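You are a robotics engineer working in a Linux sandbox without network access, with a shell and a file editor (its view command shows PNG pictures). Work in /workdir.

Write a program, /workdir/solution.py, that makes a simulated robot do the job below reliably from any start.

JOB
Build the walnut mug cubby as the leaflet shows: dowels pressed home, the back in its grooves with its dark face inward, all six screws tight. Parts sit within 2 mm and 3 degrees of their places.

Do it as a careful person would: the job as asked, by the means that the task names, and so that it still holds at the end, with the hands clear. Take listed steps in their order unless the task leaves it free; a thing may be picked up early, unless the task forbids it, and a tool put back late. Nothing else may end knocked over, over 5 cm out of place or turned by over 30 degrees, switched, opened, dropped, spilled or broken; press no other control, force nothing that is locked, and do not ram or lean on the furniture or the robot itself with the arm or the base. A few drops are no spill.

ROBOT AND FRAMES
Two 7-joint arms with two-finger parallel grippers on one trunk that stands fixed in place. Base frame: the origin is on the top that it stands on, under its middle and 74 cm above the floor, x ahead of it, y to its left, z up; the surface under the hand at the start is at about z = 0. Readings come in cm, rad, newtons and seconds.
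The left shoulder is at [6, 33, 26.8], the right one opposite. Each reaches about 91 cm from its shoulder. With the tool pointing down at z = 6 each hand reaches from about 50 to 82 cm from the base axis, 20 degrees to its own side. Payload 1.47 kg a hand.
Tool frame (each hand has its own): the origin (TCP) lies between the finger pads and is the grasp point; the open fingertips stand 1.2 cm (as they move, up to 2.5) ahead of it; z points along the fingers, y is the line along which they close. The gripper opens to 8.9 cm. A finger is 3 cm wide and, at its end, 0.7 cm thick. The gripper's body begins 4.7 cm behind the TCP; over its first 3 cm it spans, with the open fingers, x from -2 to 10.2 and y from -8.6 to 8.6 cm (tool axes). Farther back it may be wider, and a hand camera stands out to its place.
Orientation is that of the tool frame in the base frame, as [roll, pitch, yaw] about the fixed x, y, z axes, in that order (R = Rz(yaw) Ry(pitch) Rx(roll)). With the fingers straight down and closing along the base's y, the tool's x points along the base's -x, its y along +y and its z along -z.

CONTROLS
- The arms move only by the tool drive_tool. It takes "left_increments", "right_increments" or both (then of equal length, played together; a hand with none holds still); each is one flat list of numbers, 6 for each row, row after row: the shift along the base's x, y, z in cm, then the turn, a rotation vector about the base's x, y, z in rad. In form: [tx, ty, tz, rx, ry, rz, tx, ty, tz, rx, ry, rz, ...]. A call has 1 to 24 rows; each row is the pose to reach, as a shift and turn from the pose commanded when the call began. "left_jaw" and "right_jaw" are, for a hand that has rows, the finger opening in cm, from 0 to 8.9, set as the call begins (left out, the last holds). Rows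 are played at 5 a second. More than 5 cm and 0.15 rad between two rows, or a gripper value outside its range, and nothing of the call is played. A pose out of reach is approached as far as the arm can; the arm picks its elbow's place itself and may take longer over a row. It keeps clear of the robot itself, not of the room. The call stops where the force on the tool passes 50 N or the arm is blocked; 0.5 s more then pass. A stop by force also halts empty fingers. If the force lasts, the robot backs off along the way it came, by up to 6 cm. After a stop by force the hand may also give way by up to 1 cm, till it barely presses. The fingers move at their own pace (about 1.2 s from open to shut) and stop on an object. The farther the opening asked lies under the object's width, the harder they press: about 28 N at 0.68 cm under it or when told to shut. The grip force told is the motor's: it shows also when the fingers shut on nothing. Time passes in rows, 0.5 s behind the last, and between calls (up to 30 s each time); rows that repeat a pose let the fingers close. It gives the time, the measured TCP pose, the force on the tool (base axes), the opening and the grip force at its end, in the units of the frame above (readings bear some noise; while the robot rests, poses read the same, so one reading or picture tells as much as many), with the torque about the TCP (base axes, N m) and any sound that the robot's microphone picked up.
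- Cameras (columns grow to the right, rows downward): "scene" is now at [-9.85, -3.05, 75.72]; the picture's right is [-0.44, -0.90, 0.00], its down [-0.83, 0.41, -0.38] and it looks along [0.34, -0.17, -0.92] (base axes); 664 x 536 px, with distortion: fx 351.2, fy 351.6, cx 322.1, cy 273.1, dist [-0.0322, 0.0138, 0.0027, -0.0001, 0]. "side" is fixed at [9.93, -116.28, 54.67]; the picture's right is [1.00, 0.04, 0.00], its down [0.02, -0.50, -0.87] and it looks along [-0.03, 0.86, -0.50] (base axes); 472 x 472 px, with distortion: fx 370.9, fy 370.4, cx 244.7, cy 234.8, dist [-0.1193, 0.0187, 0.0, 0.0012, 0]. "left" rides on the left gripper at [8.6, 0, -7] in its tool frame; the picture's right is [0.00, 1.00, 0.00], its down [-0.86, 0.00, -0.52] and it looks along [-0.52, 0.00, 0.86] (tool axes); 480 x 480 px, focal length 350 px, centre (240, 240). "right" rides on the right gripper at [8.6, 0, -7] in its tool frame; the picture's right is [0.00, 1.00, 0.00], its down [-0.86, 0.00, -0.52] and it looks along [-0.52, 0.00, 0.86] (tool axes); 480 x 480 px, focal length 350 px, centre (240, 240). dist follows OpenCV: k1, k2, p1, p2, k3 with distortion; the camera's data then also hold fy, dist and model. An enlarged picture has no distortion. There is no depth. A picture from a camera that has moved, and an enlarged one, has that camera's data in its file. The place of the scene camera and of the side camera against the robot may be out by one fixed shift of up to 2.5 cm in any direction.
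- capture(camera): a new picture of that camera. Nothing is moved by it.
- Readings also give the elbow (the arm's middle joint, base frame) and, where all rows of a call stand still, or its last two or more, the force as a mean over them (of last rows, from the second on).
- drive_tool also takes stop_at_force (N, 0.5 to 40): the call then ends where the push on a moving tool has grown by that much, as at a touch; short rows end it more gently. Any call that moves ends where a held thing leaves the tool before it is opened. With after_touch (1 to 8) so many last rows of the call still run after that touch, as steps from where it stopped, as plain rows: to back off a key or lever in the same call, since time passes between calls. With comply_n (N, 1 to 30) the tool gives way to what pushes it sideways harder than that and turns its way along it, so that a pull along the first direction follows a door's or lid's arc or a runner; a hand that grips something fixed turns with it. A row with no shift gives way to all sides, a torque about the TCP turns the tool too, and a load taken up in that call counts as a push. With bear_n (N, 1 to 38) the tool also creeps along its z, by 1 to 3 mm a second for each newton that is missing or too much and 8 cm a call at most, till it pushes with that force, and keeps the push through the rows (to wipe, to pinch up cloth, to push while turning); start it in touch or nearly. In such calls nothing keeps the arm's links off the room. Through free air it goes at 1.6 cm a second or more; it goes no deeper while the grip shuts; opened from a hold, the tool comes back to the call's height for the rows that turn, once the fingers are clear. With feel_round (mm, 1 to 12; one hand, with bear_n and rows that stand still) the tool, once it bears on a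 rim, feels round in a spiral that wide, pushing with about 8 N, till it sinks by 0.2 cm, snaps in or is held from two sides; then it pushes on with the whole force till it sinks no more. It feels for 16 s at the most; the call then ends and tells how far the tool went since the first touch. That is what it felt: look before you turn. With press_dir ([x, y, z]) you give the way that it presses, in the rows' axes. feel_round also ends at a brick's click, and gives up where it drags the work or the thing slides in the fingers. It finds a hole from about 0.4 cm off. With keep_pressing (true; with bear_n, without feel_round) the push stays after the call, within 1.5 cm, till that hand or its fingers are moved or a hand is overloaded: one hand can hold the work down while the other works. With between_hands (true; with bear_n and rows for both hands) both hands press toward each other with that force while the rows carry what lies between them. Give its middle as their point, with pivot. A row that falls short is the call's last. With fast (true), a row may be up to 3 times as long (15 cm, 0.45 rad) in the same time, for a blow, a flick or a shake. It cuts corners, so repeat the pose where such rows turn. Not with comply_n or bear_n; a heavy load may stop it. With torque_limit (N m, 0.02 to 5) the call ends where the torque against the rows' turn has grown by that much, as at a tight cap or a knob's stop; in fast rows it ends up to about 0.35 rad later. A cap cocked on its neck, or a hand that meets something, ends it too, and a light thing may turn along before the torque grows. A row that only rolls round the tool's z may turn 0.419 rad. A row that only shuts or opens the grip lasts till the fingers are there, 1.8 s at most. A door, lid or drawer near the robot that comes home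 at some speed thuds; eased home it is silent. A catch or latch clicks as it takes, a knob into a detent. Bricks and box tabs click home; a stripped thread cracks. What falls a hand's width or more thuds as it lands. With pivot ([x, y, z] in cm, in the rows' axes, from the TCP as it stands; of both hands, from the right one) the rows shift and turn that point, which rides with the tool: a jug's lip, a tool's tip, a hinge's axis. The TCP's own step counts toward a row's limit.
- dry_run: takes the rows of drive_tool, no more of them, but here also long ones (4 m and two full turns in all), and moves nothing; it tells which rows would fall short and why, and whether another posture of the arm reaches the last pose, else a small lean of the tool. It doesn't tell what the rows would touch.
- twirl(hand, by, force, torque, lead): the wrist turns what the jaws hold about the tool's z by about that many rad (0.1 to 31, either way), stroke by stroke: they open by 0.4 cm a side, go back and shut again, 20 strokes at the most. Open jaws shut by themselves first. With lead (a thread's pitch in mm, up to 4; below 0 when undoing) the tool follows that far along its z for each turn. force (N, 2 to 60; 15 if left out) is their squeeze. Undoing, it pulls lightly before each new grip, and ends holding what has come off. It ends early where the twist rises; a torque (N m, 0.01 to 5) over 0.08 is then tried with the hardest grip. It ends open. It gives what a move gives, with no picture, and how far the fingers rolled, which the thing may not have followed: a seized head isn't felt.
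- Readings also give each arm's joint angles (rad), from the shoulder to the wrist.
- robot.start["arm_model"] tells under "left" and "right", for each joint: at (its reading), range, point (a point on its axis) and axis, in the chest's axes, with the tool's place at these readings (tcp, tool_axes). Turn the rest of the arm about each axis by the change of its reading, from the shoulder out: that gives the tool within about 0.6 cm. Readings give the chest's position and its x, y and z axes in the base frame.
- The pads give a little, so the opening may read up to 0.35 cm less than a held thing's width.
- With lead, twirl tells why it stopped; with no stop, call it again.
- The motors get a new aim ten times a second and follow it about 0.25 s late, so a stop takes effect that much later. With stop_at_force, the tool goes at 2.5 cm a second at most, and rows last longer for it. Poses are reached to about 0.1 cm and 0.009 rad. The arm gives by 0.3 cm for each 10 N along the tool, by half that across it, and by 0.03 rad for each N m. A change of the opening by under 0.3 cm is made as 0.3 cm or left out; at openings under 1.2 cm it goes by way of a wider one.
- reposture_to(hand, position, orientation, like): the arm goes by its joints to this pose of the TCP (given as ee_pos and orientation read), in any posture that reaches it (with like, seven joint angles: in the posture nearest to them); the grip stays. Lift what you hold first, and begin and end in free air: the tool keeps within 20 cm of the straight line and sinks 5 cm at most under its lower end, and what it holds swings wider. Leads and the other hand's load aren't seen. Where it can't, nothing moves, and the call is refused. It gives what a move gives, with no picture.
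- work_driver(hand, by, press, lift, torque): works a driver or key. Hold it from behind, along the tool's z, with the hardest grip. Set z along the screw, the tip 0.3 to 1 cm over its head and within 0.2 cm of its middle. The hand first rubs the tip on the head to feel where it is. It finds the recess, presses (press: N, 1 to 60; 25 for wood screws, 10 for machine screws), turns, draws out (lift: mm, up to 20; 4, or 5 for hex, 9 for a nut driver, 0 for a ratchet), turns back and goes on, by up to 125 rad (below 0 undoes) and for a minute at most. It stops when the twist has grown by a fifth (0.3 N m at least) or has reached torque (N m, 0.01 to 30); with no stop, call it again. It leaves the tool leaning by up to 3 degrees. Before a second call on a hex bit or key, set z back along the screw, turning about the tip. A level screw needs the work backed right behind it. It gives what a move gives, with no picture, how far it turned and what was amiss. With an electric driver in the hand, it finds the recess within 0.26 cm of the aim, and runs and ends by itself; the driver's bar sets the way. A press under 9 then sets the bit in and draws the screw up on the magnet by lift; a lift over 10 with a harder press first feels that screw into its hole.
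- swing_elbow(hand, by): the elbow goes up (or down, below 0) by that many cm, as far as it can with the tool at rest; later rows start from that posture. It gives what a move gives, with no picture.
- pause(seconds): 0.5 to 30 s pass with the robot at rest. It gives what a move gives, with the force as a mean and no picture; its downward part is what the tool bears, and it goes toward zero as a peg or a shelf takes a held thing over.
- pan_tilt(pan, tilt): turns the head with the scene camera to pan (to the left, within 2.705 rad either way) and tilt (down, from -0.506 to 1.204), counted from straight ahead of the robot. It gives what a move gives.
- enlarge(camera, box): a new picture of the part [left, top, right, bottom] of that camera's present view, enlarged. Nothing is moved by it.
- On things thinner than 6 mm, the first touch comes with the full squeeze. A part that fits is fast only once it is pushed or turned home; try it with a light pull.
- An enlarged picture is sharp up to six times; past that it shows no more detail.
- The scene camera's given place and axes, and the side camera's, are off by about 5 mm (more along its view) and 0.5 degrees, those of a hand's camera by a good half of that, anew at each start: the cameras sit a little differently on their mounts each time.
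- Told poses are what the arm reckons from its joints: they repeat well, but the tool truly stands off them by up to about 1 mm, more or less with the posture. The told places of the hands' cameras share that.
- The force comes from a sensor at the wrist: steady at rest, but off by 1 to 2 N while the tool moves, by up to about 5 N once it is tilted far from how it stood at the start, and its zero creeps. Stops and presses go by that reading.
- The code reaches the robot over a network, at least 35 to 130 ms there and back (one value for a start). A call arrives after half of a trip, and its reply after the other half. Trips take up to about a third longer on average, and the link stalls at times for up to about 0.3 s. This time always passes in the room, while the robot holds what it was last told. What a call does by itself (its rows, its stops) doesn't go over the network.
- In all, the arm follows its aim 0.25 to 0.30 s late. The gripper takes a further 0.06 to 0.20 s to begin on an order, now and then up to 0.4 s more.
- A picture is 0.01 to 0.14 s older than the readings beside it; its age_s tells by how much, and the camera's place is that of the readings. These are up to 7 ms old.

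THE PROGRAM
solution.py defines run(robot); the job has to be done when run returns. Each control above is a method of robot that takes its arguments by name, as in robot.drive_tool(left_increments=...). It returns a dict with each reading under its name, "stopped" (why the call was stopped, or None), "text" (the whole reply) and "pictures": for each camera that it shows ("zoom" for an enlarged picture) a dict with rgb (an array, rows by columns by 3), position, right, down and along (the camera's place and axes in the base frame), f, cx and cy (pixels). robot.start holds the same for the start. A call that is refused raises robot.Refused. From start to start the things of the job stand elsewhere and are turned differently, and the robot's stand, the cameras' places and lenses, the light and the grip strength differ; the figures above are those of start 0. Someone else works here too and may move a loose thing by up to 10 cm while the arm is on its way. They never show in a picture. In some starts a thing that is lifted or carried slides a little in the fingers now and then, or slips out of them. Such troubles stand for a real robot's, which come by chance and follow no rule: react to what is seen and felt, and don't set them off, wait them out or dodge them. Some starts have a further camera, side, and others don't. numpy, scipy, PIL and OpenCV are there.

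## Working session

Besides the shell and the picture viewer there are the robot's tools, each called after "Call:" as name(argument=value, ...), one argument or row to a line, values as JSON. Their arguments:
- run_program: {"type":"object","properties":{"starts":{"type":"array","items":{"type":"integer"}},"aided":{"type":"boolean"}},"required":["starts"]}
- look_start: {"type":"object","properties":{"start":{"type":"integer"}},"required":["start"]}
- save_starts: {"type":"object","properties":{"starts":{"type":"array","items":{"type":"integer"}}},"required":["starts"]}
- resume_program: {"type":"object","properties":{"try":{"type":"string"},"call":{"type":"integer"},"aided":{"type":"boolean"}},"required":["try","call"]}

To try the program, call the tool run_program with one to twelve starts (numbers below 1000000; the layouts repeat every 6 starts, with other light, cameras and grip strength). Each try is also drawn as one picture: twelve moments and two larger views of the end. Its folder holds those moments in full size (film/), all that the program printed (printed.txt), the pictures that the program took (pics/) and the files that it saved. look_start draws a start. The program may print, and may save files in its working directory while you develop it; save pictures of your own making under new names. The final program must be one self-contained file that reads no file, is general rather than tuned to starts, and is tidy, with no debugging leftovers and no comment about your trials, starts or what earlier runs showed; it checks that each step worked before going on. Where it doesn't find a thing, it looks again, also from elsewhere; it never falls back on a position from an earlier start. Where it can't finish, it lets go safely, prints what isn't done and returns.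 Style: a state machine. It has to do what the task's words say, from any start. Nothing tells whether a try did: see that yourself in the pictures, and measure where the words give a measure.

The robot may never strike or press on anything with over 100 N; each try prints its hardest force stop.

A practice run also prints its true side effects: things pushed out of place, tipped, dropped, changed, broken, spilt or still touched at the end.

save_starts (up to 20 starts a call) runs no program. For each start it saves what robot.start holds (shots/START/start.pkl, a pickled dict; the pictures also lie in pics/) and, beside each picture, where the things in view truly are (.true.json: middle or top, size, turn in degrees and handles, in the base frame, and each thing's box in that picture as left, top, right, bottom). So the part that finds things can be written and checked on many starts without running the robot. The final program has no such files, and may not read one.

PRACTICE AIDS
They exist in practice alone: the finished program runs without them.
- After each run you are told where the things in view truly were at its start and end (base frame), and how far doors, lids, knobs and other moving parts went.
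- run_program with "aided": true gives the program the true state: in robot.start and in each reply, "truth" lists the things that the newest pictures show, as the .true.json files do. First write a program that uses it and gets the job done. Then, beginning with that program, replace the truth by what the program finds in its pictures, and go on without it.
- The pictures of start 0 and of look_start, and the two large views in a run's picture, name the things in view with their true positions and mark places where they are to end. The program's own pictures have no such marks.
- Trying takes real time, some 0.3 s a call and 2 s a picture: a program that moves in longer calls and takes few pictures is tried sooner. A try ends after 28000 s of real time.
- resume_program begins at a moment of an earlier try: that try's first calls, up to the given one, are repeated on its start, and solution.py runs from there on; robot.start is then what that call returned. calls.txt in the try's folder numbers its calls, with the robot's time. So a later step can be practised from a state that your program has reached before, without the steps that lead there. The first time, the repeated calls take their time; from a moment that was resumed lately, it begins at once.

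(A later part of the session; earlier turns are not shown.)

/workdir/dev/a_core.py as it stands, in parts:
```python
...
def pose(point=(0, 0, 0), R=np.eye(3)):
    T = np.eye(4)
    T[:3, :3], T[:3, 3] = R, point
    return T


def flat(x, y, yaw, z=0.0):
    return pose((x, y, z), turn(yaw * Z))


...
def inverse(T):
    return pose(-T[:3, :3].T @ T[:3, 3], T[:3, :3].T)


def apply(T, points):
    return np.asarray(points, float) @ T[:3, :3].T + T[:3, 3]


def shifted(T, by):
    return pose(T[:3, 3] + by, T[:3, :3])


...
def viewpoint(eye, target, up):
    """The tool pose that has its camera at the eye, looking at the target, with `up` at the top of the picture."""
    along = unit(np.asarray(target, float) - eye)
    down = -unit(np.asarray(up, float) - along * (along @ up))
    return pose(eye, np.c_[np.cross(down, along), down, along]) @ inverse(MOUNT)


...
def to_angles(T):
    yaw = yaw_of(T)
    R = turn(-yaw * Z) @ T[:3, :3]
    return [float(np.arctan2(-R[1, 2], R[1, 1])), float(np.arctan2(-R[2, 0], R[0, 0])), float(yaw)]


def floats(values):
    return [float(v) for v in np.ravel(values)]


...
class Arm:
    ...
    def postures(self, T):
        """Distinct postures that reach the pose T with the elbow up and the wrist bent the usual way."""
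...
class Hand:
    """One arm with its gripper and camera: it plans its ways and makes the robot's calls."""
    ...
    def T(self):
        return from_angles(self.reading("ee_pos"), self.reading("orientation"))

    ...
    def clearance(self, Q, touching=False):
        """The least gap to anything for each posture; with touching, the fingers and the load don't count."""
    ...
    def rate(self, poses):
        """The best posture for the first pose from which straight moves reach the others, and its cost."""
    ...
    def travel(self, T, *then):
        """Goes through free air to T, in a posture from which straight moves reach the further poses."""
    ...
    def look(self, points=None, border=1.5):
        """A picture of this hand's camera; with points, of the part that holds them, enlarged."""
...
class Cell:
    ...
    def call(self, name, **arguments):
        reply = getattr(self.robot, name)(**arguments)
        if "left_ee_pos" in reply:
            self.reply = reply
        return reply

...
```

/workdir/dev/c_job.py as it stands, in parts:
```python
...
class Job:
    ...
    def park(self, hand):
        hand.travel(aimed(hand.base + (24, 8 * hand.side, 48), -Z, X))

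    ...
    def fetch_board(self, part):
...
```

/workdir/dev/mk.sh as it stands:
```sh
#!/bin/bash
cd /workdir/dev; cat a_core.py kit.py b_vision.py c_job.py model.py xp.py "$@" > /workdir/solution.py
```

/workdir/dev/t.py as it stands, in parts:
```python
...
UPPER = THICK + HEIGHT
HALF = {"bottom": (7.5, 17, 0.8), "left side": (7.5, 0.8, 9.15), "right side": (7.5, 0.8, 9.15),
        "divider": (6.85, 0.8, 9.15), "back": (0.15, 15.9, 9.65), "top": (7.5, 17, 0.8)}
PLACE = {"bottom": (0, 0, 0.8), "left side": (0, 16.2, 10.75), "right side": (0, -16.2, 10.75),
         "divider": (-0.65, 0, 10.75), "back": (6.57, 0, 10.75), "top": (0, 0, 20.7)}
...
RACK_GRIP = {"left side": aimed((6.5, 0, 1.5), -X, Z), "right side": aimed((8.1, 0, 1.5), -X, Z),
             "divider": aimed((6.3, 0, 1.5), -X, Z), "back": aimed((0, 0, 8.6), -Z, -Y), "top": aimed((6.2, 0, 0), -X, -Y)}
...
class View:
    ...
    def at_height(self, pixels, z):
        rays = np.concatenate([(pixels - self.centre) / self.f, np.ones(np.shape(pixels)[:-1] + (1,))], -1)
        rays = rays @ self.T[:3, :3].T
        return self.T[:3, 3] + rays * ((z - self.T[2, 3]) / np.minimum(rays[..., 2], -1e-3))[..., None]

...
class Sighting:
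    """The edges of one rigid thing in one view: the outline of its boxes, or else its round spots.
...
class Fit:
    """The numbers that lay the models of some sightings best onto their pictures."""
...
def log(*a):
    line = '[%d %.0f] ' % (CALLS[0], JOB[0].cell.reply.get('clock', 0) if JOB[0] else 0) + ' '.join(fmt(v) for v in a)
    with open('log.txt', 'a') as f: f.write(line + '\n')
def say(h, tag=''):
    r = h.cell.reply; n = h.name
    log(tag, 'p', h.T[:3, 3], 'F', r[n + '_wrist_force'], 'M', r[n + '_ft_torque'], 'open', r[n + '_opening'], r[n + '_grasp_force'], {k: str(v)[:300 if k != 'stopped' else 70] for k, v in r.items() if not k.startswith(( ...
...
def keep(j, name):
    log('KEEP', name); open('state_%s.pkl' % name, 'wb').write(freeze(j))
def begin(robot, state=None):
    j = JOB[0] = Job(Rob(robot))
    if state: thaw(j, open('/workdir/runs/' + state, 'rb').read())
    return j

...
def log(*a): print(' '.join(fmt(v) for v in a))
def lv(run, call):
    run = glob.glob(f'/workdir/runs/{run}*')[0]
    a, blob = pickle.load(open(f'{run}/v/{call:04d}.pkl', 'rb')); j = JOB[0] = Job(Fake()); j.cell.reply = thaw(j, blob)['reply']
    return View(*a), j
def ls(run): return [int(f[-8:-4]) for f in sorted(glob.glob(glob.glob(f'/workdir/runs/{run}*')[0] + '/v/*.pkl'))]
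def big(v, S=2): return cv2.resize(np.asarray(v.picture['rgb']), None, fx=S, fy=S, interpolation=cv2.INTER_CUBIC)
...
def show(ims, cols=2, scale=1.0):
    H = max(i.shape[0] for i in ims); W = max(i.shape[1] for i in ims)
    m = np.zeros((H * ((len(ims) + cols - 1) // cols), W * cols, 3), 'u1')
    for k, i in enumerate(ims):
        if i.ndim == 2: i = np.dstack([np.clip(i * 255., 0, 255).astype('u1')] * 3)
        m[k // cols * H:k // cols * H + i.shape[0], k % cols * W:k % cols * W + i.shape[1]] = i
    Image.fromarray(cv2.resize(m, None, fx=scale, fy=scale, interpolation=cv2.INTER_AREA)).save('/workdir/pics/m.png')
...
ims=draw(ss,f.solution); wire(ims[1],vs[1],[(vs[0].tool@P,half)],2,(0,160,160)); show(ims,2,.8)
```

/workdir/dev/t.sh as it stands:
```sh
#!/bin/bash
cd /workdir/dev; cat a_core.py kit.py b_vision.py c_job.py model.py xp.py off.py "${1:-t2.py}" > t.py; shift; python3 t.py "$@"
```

```bash
cd /workdir/dev; sed -n '/# the dowels/,$p' c_job.py; ls ../runs | tail -3
```

```text
    # the dowels

    def sort_pins(self):
        """Tells the screws in the stand from the dowels by their colour."""
        view = self.find("stand")
        heads = apply(self.place["stand"], [(*pin, SCREW_HEAD) for pin in PINS])
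        view = self.main.look(heads)
        redness = sample(view.red, view.project(heads))
        order = np.argsort(redness)
        log("pins", redness)
        if redness[order[6]] - redness[order[5]] < 0.04:
            raise Trouble("the screws can't be told from the dowels")
        self.screws, self.dowels = [PINS[k] for k in order[:6]], [PINS[k] for k in order[6:]]

    def outward(self, thing, point, count):
        """Headings in a thing's frame, those first that point away from the main arm's base."""
        away = np.array(point[:2]) - apply(inverse(self.place[thing]), self.main.base)[:2]
        return sorted(np.arange(count) * 2 * np.pi / count, key=lambda h: -away @ (np.cos(h), np.sin(h)))

    def fetch_dowel(self):
        hand = self.main
        pin = min(self.dowels, key=lambda pin: np.linalg.norm(apply(self.place["stand"], (*pin, 0)) - hand.base))
        grips = [flat(*pin, heading, DOWEL_TOP) @ DOWEL_GRIP for heading in self.outward("stand", pin, 4)]
        hand.jaw(2.0)
        grip = grips[self.approach(hand, "stand", grips, 7)]
        grip = self.place["stand"] @ grip
        hand.line(shifted(grip, 1.6 * Z))
        hand.touch(grip, 5)
        say(hand, "at dowel")
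        if hand.T[2, 3] > grip[2, 3] + 0.35:
            hand.line(shifted(grip, 5 * Z))
            raise Trouble("the fingers don't get down beside the dowel")
        hand.jaw(0)
        self.dowel_top = inverse(hand.T) @ grip @ inverse(DOWEL_GRIP)
        hand.line(shifted(hand.aim, 5 * Z), 1.0)
        say(hand, "lifted")
        if not 0.5 < hand.opening < 1.0:
            raise Trouble("the dowel didn't come along")
        self.dowels.remove(pin)

    def set_dowel(self, hole):
        hand, grip = self.main, inverse(self.dowel_top)
        rims = [flat(*hole[:2], heading, THICK + DOWEL) @ grip for heading in self.outward("cubby", hole, 12)]
        rim = rims[self.approach(hand, "cubby", rims, 4)]
        rim = self.place["cubby"] @ rim
        hand.line(shifted(rim, 0.5 * Z))
        hand.touch(shifted(rim, -0.9 * Z), 4, 0.15)
        say(hand, "touch"); log("sunk", rim[:3, 3] - hand.T[:3, 3])
        if hand.T[2, 3] > rim[2, 3] - 0.3:
            hand.bear(10, -Z, feel_round=4)
            say(hand, "felt"); log("sunk", rim[:3, 3] - hand.T[:3, 3])
        if hand.T[2, 3] > rim[2, 3] - 0.3:
            raise Trouble("the dowel doesn't find its hole")
        hand.touch(shifted(hand.aim, -1.0 * Z), 11, 0.1)
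        say(hand, "pushed"); log("sunk", rim[:3, 3] - hand.T[:3, 3])
        self.dowel_at = hand.T @ self.dowel_top
        hand.jaw(2.0)
        hand.line(shifted(hand.aim, 2.5 * Z))
        self.filled.append(hole)

    def press_home(self, spot, R, force, sway=None):
        """Presses down on a spot with the shut fingertips, rocking along `sway`; tells whether it went home."""
        hand, home = self.main, pose(spot, R) @ pose((0, 0, -TIP))
        hand.line(shifted(home, 2.6 * Z))
        hand.jaw(0)
        rest, stalls = hand.force, 0
        hand.touch(shifted(home, -0.3 * Z), 3, 0.3)
        for _ in range(20):
            before, push = hand.T[2, 3], hand.force - rest
            goal = shifted(hand.aim, np.r_[0.035 * push[:2], -np.clip(0.04 * (force - push[2]), -0.3, 0.7)])
            rows, firm = between(hand.aim, goal, 0.25, 0.1), push[2] > 0.8 * force
            if firm and sway is not None:
                rows += [shifted(goal, np.sin(k * np.pi / 4) * sway) for k in range(1, 17)] + [goal]
            stopped = hand.drive(rows)
            height = hand.T[2, 3] - home[2, 3]
            log("   press", hand.force - rest, "height", height, stopped)
            stalls += firm and hand.T[2, 3] > before - 0.04
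            if stopped or height < -0.6 or stalls > (height > 0.05) * 2:
                break
        hand.line(shifted(home, 3.5 * Z), 1.0)
        return abs(height + 0.2) < 0.32

    def press_dowel(self, hole):
        if not self.press_home((*self.dowel_at[:2, 3], DOWEL_HOME), self.main.aim[:3, :3], 34):
            raise Trouble("the dowel isn't home")

    # boards in the hands

    def locate_in_rack(self, part, view):
        """The pose of one board in the rack, where it has some play."""
        T = self.place["rack"] @ pose((0, SLOT[part], 2))
        inside = inverse(pose((0, SLOT[part], 2))) @ in_rack(part)
        others = [(self.place["rack"] @ B, half) for B, half in RACK_BASE + [(in_rack(p), HALF[p]) for p in self.racked if p != part]]
        sighting = Sighting(view, lambda n: T @ moved(np.eye(4), n[:6]) @ inside, [(np.eye(4), HALF[part])], others + self.boxes("cubby"))
        fit = Fit([sighting], (0.5, 0.15, 0.05, 0.015, 0.002, 0.015), 1.0)
        log("in rack", part, fit.numbers, fit.support, fit.share(0.1), fit.doubt)
        return sighting.place(fit.numbers)

    def fetch_board(self, part):
        hand = self.main
        self.find("rack")
        hand.jaw(2 * min(HALF[part]) + 1.6)
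        grip = RACK_GRIP[part]
        self.approach(hand, "rack", [in_rack(part) @ grip], 12)
        grip = self.locate_in_rack(part, hand.look()) @ grip
        hand.line(shifted(grip, 5 * Z))
        hand.touch(grip, 6)
        say(hand, "at board")
        hand.jaw(0)
        hand.carry(inverse(RACK_GRIP[part]), HALF[part])
        self.racked.remove(part)
        self.note("rack")
        hand.line(shifted(hand.aim, 5 * Z), 1.0)
        say(hand, "lifted")
        hand.line(shifted(hand.aim, 18 * Z), 2.0)

    def measure_held(self, holder, views):
        """Finds how the board lies in a hand; tells whether the views show it there."""
        T, half = holder.held
        hiders, tool = self.boxes(*(thing for thing in self.place if thing != "leaflet")), holder.tool_in(views[0])
        sightings = [Sighting(view, lambda n: tool @ moved(np.eye(4), n[:6]) @ T, [(np.eye(4), half)], hiders) for view in views]
        fit = Fit(sightings, (0.4, 0.15, 0.4, 0.015, 0.08, 0.008), 2.0)
        share = fit.share(0.08)
        log("held", holder.name, fit.numbers, "share", share, fit.support, "doubt", fit.doubt)
        if share > 0.6:
            holder.carry(moved(np.eye(4), fit.numbers) @ T, half)
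        return share > 0.6

    def meeting(self, x, y, heading):
        """A board's pose in the air between the arms, lying flat with its z toward the main arm's side."""
        side = self.main.side
        along, across = (np.array([np.cos(a), side * np.sin(a), 0]) for a in (rad(heading), rad(heading + 90)))
        return pose((x, y * side, 42), np.c_[across, np.cross(along, across), along])

    def hand_over(self, giver, meetings, grip):
        taker, back = giver.other, pose((0, 0, -8))
        holds = [T @ inverse(giver.held[0]) for T in meetings]
        hold = holds[giver.choose([[T, T @ back] for T in holds])]
        giver.travel(hold, hold @ back)
        board, half = giver.T @ giver.held[0], giver.held[1]
        taker.jaw(4.5)
        taker.travel(board @ grip @ back, board @ grip)
        self.measure_held(giver, [taker.look()])
        board = giver.T @ giver.held[0]
        taker.line(board @ grip @ pose((0, 0, -5)))
        taker.touch(board @ grip, 6)
        taker.jaw(0)
        say(taker, "took"); say(giver, "giver")
        giver.jaw(4.5)
        taker.carry(inverse(taker.T) @ board, half)
        giver.carry()
        giver.line(giver.aim @ back)

    def aim_upright(self, part):
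        """Holds a side or the divider beside its place, where the camera sees both; gives the tool's pose at home."""
        hand, seat = self.main, pose(PLACE[part])
        aside = shifted(seat, (2.2, 4.0 * (np.sign(seat[1, 3]) or hand.side), 0))
        self.approach(hand, "cubby", [aside @ inverse(hand.held[0])], 3.5)
        foot = apply(hand.T @ hand.held[0], np.array(HALF[part]) * (1, 0, -1))
        if not self.measure_held(hand, [hand.look(), hand.look(foot, 4)]):
            raise Trouble(f"the {part} isn't seen in the hand")
        return self.place["cubby"] @ seat @ inverse(hand.held[0])

    def set_upright(self, part):
        """Sets a side or the divider on its dowels, and lets go only once it is stuck on them."""
        hand, home = self.main, self.aim_upright(part)
        axes = self.place["cubby"][:3, :2]
        for offset in ((0, 0), (0.12, 0), (-0.12, 0), (0, 0.12), (0, -0.12)):
            T = shifted(home, axes @ offset)
            hand.line(shifted(T, 3.0 * Z))
            hand.line(shifted(T, 2.3 * Z))
            hand.touch(T, 9, 0.12)
            log("first touch", offset, hand.T[:3, 3] - home[:3, 3])
            if hand.T[2, 3] - home[2, 3] < 1.72:
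                break
        else:
            hand.line(shifted(home, 4 * Z))
            raise Trouble(f"the {part} doesn't go onto its dowels")
        hand.touch(shifted(hand.aim, -1.6 * Z), 18, 0.15)
        log("second touch", hand.T[:3, 3] - home[:3, 3])
        hand.jaw(4)
        hand.carry()
        hand.line(shifted(hand.aim, 4 * Z))
        self.built.append(part)
        self.note("cubby")

    def press_upright(self, part):
        T = self.place["cubby"]
        spot = apply(T, (0, PLACE[part][1], UPPER))
        if not self.press_home(spot, aimed(spot, -Z, T[:3, 0])[:3, :3], 36, 0.6 * T[:3, 0]):
            raise Trouble(f"the {part} isn't home")
024_start5
025_start5
026_start5
```

View /workdir/runs/026_start5/film.png

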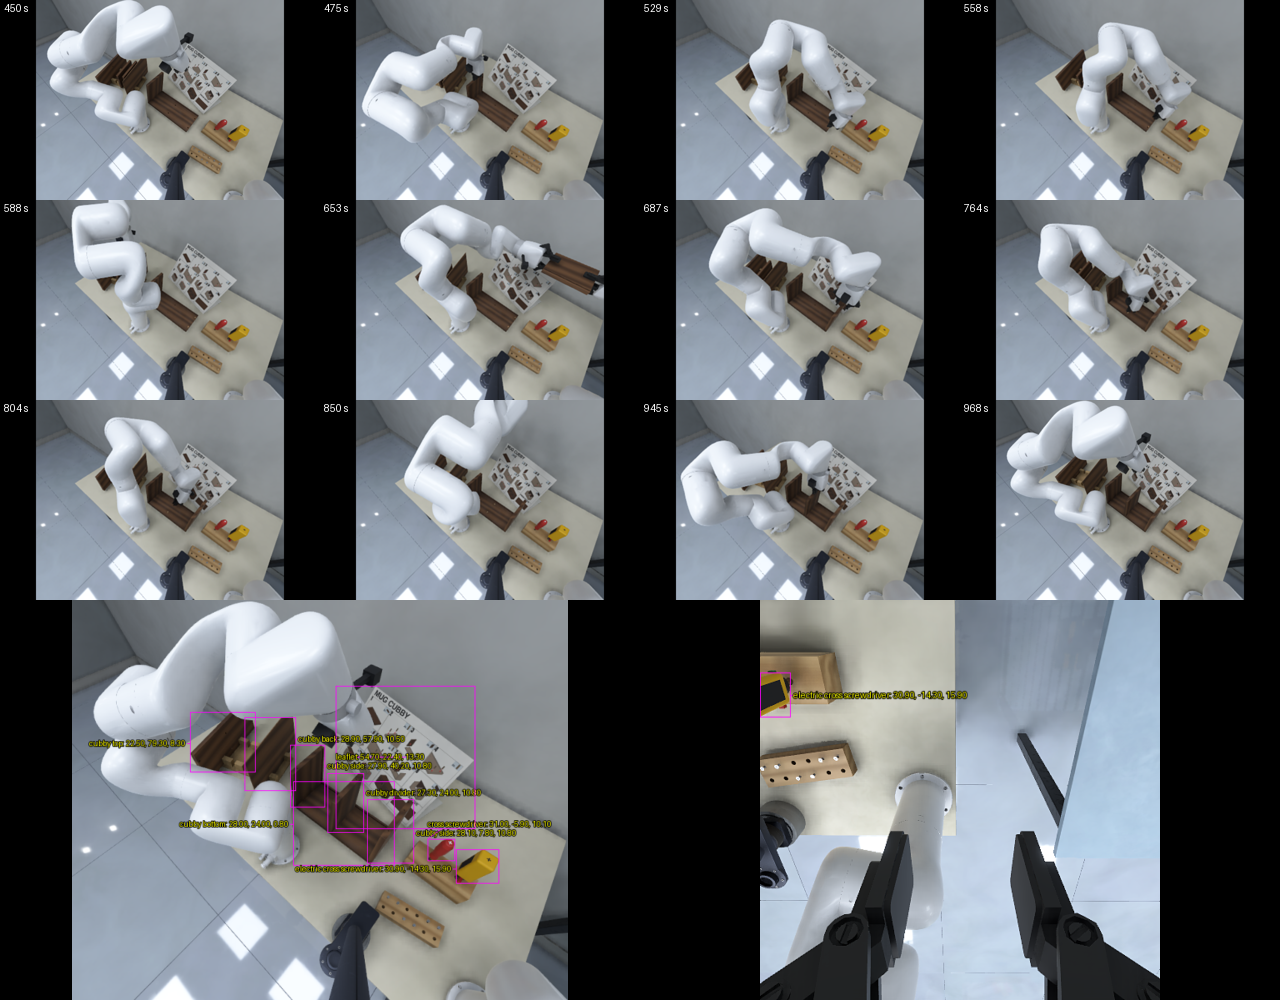

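```bash
cd /workdir/dev; sed -i 's/-np.clip(0.04 \* (force - push\[2\]), -0.3, 0.7)/-np.clip(0.03 * (force + 2 - push[2]), -0.3, 0.6)/' c_job.py
cat > e20.py <<'E'
def run(robot):
    j = begin(robot, '026_start5/state_set_d.pkl'); c = j.cell; h = j.main; T = j.place['cubby']
    for y in (16.2, 0, -16.2):
        h.travel(viewpoint(apply(T, (3, y, 41)), apply(T, (1, y, UPPER)), X)); h.look(); h.look(apply(T, (6.5, y, UPPER)), 2); log('top of', y)
    j.fetch_board('back'); keep(j, 'back'); say(h)
    seat = pose(PLACE['back']); G = RACK_GRIP['back']
    h.travel(T @ shifted(seat, 21 * Z) @ G, T @ shifted(seat, 2 * Z) @ G); say(h, 'hover'); h.look(); h.look(apply(h.T, (6, 0, 0)), 2); keep(j, 'hover')
    f = j.far
    for eye, at in (((-22, -22, 36), (6.5, -3, 24)), ((6.5, -38, 36), (6.5, -14, 22)), ((0, -32, 34), (6.5, -14, 22)), ((-12, -8, 40), (6.5, 0, 24))):
        try: f.travel(viewpoint(apply(T, eye), apply(T, at), Z)); f.look(); log('far', eye)
        except Trouble as e: log(eye, e)
    j.park(f); keep(j, 'hover2')
E
./mk.sh e20.py
```

```text
(no output)
```

Call:
resume_program(
  try="026_start5",
  call=581,
)

```text
start 5: the program ran to its end; ended at 1022 s after 42 calls; force stops 1, the hardest at 50 N; side effects: mug cubby back is still touched; picture: runs/027_start5/film.png
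truly, at the start (base frame, cm): cubby bottom middle [21.4, 25.7, 0.8], turned -96.0 degrees; cubby side middle [24.2, 73.5, 8.3], turned 17.0 degrees; cubby side middle [27.4, 63.0, 8.3], turned 17.0 degrees; cubby divider middle [25.8, 68.2, 7.7], turned 17.0 degrees; cubby back middle [28.9, 57.9, 10.5], turned 17.0 degrees; cubby top middle [22.5, 79.3, 8.3], turned 17.0 degrees; wooden dowel middle [11.6, -2.9, 3.0], turned -82.0 degrees; wooden dowel middle [12.0, -5.9, 3.0], turned -82.0 degrees; wooden dowel middle [13.3, -14.8, 3.0], turned -82.0 degrees; wooden dowel middle [13.8, -17.8, 3.0], turned -82.0 degrees; wooden dowel middle [15.4, -8.4, 3.0], turned -82.0 degrees; wooden dowel middle [15.9, -11.4, 3.0], turned -82.0 degrees; cross screwdriver middle [31.0, -5.9, 10.1], turned -90.0 degrees; electric cross screwdriver middle [30.9, -14.3, 15.9], turned -90.0 degrees; way bar (green end pushed in: it drives in; red: o middle [30.4, -14.3, 10.8], slid to 0.5 (shut -0.5, open 0.5); board holder middle [25.6, 68.7, 2.0], turned -73.0 degrees
truly, at the end (base frame, cm): cubby bottom middle [28.4, 23.8, 0.8], turned -90.0 degrees; cubby side middle [28.3, 40.0, 10.8], turned -180.0 degrees; cubby side middle [28.2, 0.0, 8.6], turned -83.0 degrees; cubby divider middle [27.8, 23.8, 10.8], turned 1.0 degrees; cubby back middle [34.5, 24.2, 31.8], turned -89.0 degrees; cubby top middle [22.5, 79.3, 8.3], turned 17.0 degrees; wooden dowel middle [23.6, 23.8, 2.0], turned -123.0 degrees; wooden dowel middle [13.7, -17.7, 3.0], turned -82.0 degrees; wooden dowel middle [23.7, 7.6, 2.0], turned -32.0 degrees; wooden dowel middle [32.0, 7.6, 2.0], turned -34.0 degrees; leaflet middle [54.7, 22.4, 13.3], turned -106.0 degrees; electric cross screwdriver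 middle [30.9, -14.3, 15.9], turned -90.0 degrees; cross screwdriver middle [31.2, -6.1, 10.1], turned -107.0 degrees
truly, parts that move: way bar (green end pushed in: it drives in; red: o slides from -5 (shut) to 5 (open) mm: 5 at the start, 5 to 5 on the way, 5 at the end; electric cross screwdriver shaft turns from 0 (shut) to 360 (open) degrees: -0 at the start, -0 to -0 on the way, -0 at the end
```

```bash
cd /workdir/runs; R=$(ls -d 0* | tail -1); cat $R/log.txt | cut -c1-170; cd ../dev; cat > t2.py <<E
cs=ls('$R'); print(cs); ims=[]
for c in cs:
    v,j=lv('$R',c); im=np.clip(big(v,1)*1.3,0,255).astype('u1')
    cv2.putText(im,str(c),(5,20),0,.7,(255,255,0),2); ims.append(im)
show(ims[:6]+ims[9:],4,1)
E
./t.sh t2.py
```

```text
[587 974] top of 16.2
[593 980] top of 0
[598 984] top of -16.2
[602 993] track rack [0.437 0.023 0.003] share 0.745 [0.637] doubt [0.022 0.008 0.001]
[607 999] track rack [-0.162  0.064  0.177] share 0.911 [0.746] doubt [0.009 0.01  0.001]
[609 1000] in rack back [-0.05   0.048  0.001  0.003  0.     0.   ] 1 1 [0.14  0.026 0.05  0.002 0.002 0.001]
[611 1004] at board p [28.7  58.19 19.08] F [ 0.5  0.4 -0.4] M [-0.08  0.08  0.  ] open 1.88 0.1 {}
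[613 1007] lifted p [28.71 58.19 24.1 ] F [ 0.6  0.4 -2.1] M [-0.07  0.07 -0.02] open 0.26 25 {}
[614 1010] KEEP back
[614 1010]  p [28.67 58.2  42.13] F [ 0.8  0.5 -2.2] M [-0.08  0.12 -0.01] open 0.26 25 {}
[618 1019] hover p [34.57 24.25 40.42] F [ 0.5  0.3 -1.7] M [-0.04  0.07  0.  ] open 0.26 25.6 {}
[622 1021] KEEP hover
[622 1021] (-22, -22, 36) the right hand can't reach its place
[622 1021] [  6.5 -38.   36. ] the right hand can't reach its place
[622 1021] (0, -32, 34) the right hand can't reach its place
[622 1021] (-12, -8, 40) the right hand can't reach its place
[623 1022] KEEP hover2
[585, 587, 591, 593, 596, 598, 602, 607, 609, 620, 622]
```

View /workdir/pics/m.png

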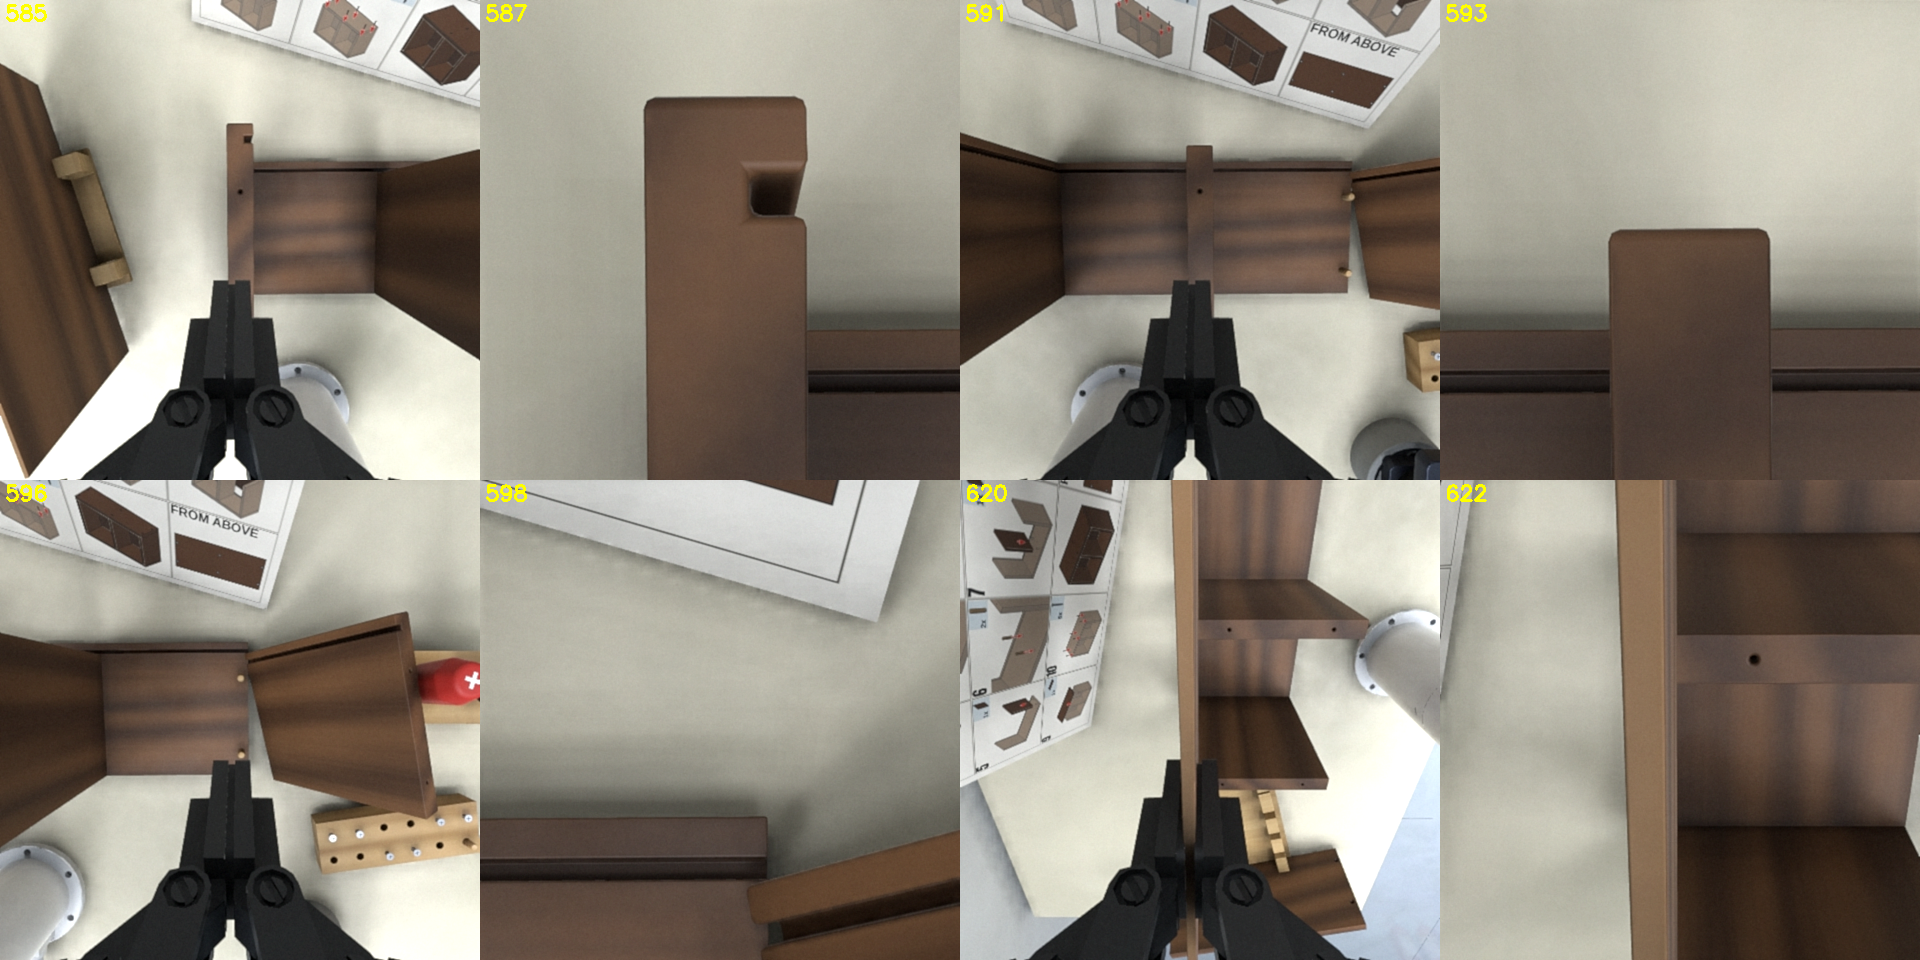

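```bash
cd /workdir/dev
cat >> xp.py <<'E'
_travel = Hand.travel
ABSOLUTE = [True]
def _tv(s, T, *then):
    _travel(s, T, *then)
    if ABSOLUTE[0]:
        try: s.cell.call('reposture_to', hand=s.name, position=floats(T[:3, 3]), orientation=to_angles(T), like=floats(s.q)); s.aim = T
        except s.cell.robot.Refused: pass
Hand.travel = _tv
E
cat > t2.py <<'E'
for c,px in ((585,[(240,192)]),(591,[(240,192)]),(620,[(269,150),(374,150),(262,305),(314,305)])):
    v,j=lv('027',c); T=j.place['cubby']
    if c!=620:
        f=Fit([Sighting(v,lambda n:T@flat(*n[:3]),[(pose(PLACE[p]),HALF[p]) for p in ('bottom','left side','divider')])],(.5,.5,.03),1.); C=T@flat(*f.numbers); log(C,f.support)
    for p in px:
        x,y=p; w=v.grey[y-6:y+7,x-6:x+7]; m=np.maximum(np.median(w)*.8-w,0); yy,xx=ndimage.center_of_mass(m)
        log(c,apply(inverse(C),v.at_height(np.array([x-6+xx+.5,y-6+yy+.5]),UPPER)), (m>m.max()/2).sum())
v,j=lv('027',622); f=j.far; T=j.place['cubby']
for eye, at in (((-22, -22, 36), (6.5, -3, 24)), ((6.5, -38, 36), (6.5, -14, 22)), ((0, -32, 34), (6.5, -14, 22)), ((-12, -8, 40), (6.5, 0, 24)), ((0,-40,44),(6.5,-10,22)),((16,-36,42),(6.5,-10,22))):
  for up in (Z,X,-X):
    V=viewpoint(apply(T, eye), apply(T, at), up); Q=f.arm.postures(V); print(eye,up,V[:3,3].round(1),V[:3,2].round(2),len(Q), f.clearance(Q).round(1) if len(Q) else '', f.rate([V])[1])
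E
./t.sh t2.py
```

```text
(28.47 23.82 0.00 | 0.88) 0.891
585 [ 3.494 16.218 19.9  ] 12
(28.39 24.03 0.00 | 0.66) 0.821
591 [ 3.495 -0.138 19.9  ] 10
620 [ 3.515 -0.18  19.9  ] 7
620 [-4.826 -0.209 19.9  ] 7
620 [ 4.028 16.146 19.9  ] 26
620 [nan nan nan] 0
(-22, -22, 36) [0. 0. 1.] [13.3  6.7 29. ] [0.81 0.55 0.2 ] 2 [-4. -4.] inf
(-22, -22, 36) [1. 0. 0.] [12.   9.9 31. ] [ 0.99  0.11 -0.07] 2 [-2.7 -3. ] inf
(-22, -22, 36) [-1. -0. -0.] [16.7  4.9 34.1] [ 0.34  0.8  -0.5 ] 1 [3.6] 1.6837590774870317
(6.5, -38, 36) [0. 0. 1.] [34.8 -6.7 27.5] [-0.01  1.    0.02] 3 [-0.4 -0.4 -0.4] inf
(6.5, -38, 36) [1. 0. 0.] [31.  -4.8 30.8] [ 0.51  0.74 -0.43] 1 [3.8] 1.6253541375339962
(6.5, -38, 36) [-1. -0. -0.] [38.6 -4.8 30.7] [-0.52  0.74 -0.43] 3 [8. 8. 8.] 0.5679400084226548
(0, -32, 34) [0. 0. 1.] [30.6 -1.4 25.3] [ 0.33  0.94 -0.02] 3 [-0.8 -0.8 -0.8] inf
(0, -32, 34) [1. 0. 0.] [27.6  1.3 27.9] [ 0.74  0.56 -0.37] 0  inf
(0, -32, 34) [-1. -0. -0.] [34.8 -0.4 29.1] [-0.26  0.8  -0.53] 3 [4.6 4.6 4.6] 1.1832757827107776
(-12, -8, 40) [0. 0. 1.] [21.4 18.4 30.6] [ 0.91  0.4  -0.13] 3 [-1.6 -1.5 -1.6] inf
(-12, -8, 40) [1. 0. 0.] [20.9 20.6 31.1] [ 0.97  0.1  -0.2 ] 3 [-1.9 -0.6 -3.1] inf
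(-12, -8, 40) [-1. -0. -0.] [26.1 18.1 35.9] [ 0.25  0.44 -0.86] 4 [ 3.3  3.3  3.3 -3.8] 0.4948791602709468
(0, -40, 44) [0. 0. 1.] [29.7 -9.7 34.9] [ 0.2   0.98 -0.08] 3 [5.5 3.3 3.5] 0.5925828271866137
(0, -40, 44) [1. 0. 0.] [26.4 -7.1 37.6] [ 0.65  0.61 -0.45] 3 [6.5 6.1 6.9] 0.9664018505048619
(0, -40, 44) [-1. -0. -0.] [33.8 -8.1 38.3] [-0.37  0.75 -0.55] 2 [11.6 11.6] 2.1990694339060872
(16, -36, 42) [0. 0. 1.] [42.2 -5.9 32.9] [-0.35  0.93 -0.08] 3 [8.3 8.3 8.3] 0.48710028060542565
(16, -36, 42) [1. 0. 0.] [37.8 -4.6 36.6] [ 0.25  0.77 -0.59] 3 [9.2 9.2 9.2] 0.4169340629141245
(16, -36, 42) [-1. -0. -0.] [45.  -2.9 35.3] [-0.74  0.53 -0.41] 1 [8.4] 3.4255520071210674
scipy/ndimage/_measurements.py:1550: RuntimeWarning: invalid value encountered in scalar divide
  results = [sum_labels(input * grids[dir].astype(float), labels, index) / normalizer
```

```bash
cd /workdir/dev; ls; cat mk.sh; wc -l *.py
```

```text
a_core.py
b_vision.py
base1.py
c_job.py
e1.py
e10.py
e11.py
e12.py
e13.py
e14.py
e15.py
e16.py
e17.py
e18.py
e19.py
e2.py
e20.py
e3.py
e4.py
e5.py
e6.py
e7.py
e8.py
e9.py
explib.py
explib2.py
fake.py
kin0.py
kit.py
mk.sh
model.py
mont.py
off.py
t.py
t.sh
t1.py
t2.py
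xp.py
#!/bin/bash
cd /workdir/dev; cat a_core.py kit.py b_vision.py c_job.py model.py xp.py "$@" > /workdir/solution.py
   525 a_core.py
   287 b_vision.py
     8 base1.py
   372 c_job.py
    18 e1.py
    13 e10.py
    10 e11.py
     9 e12.py
     8 e13.py
     6 e14.py
     9 e15.py
    14 e16.py
    14 e17.py
    20 e18.py
    11 e19.py
    28 e2.py
    12 e20.py
    33 e3.py
    31 e4.py
    24 e5.py
    26 e6.py
    27 e7.py
    21 e8.py
    15 e9.py
    63 explib.py
    29 explib2.py
     5 fake.py
    41 kin0.py
    46 kit.py
     1 model.py
     9 mont.py
    34 off.py
  1351 t.py
    15 t1.py
    11 t2.py
    75 xp.py
  3221 total
```

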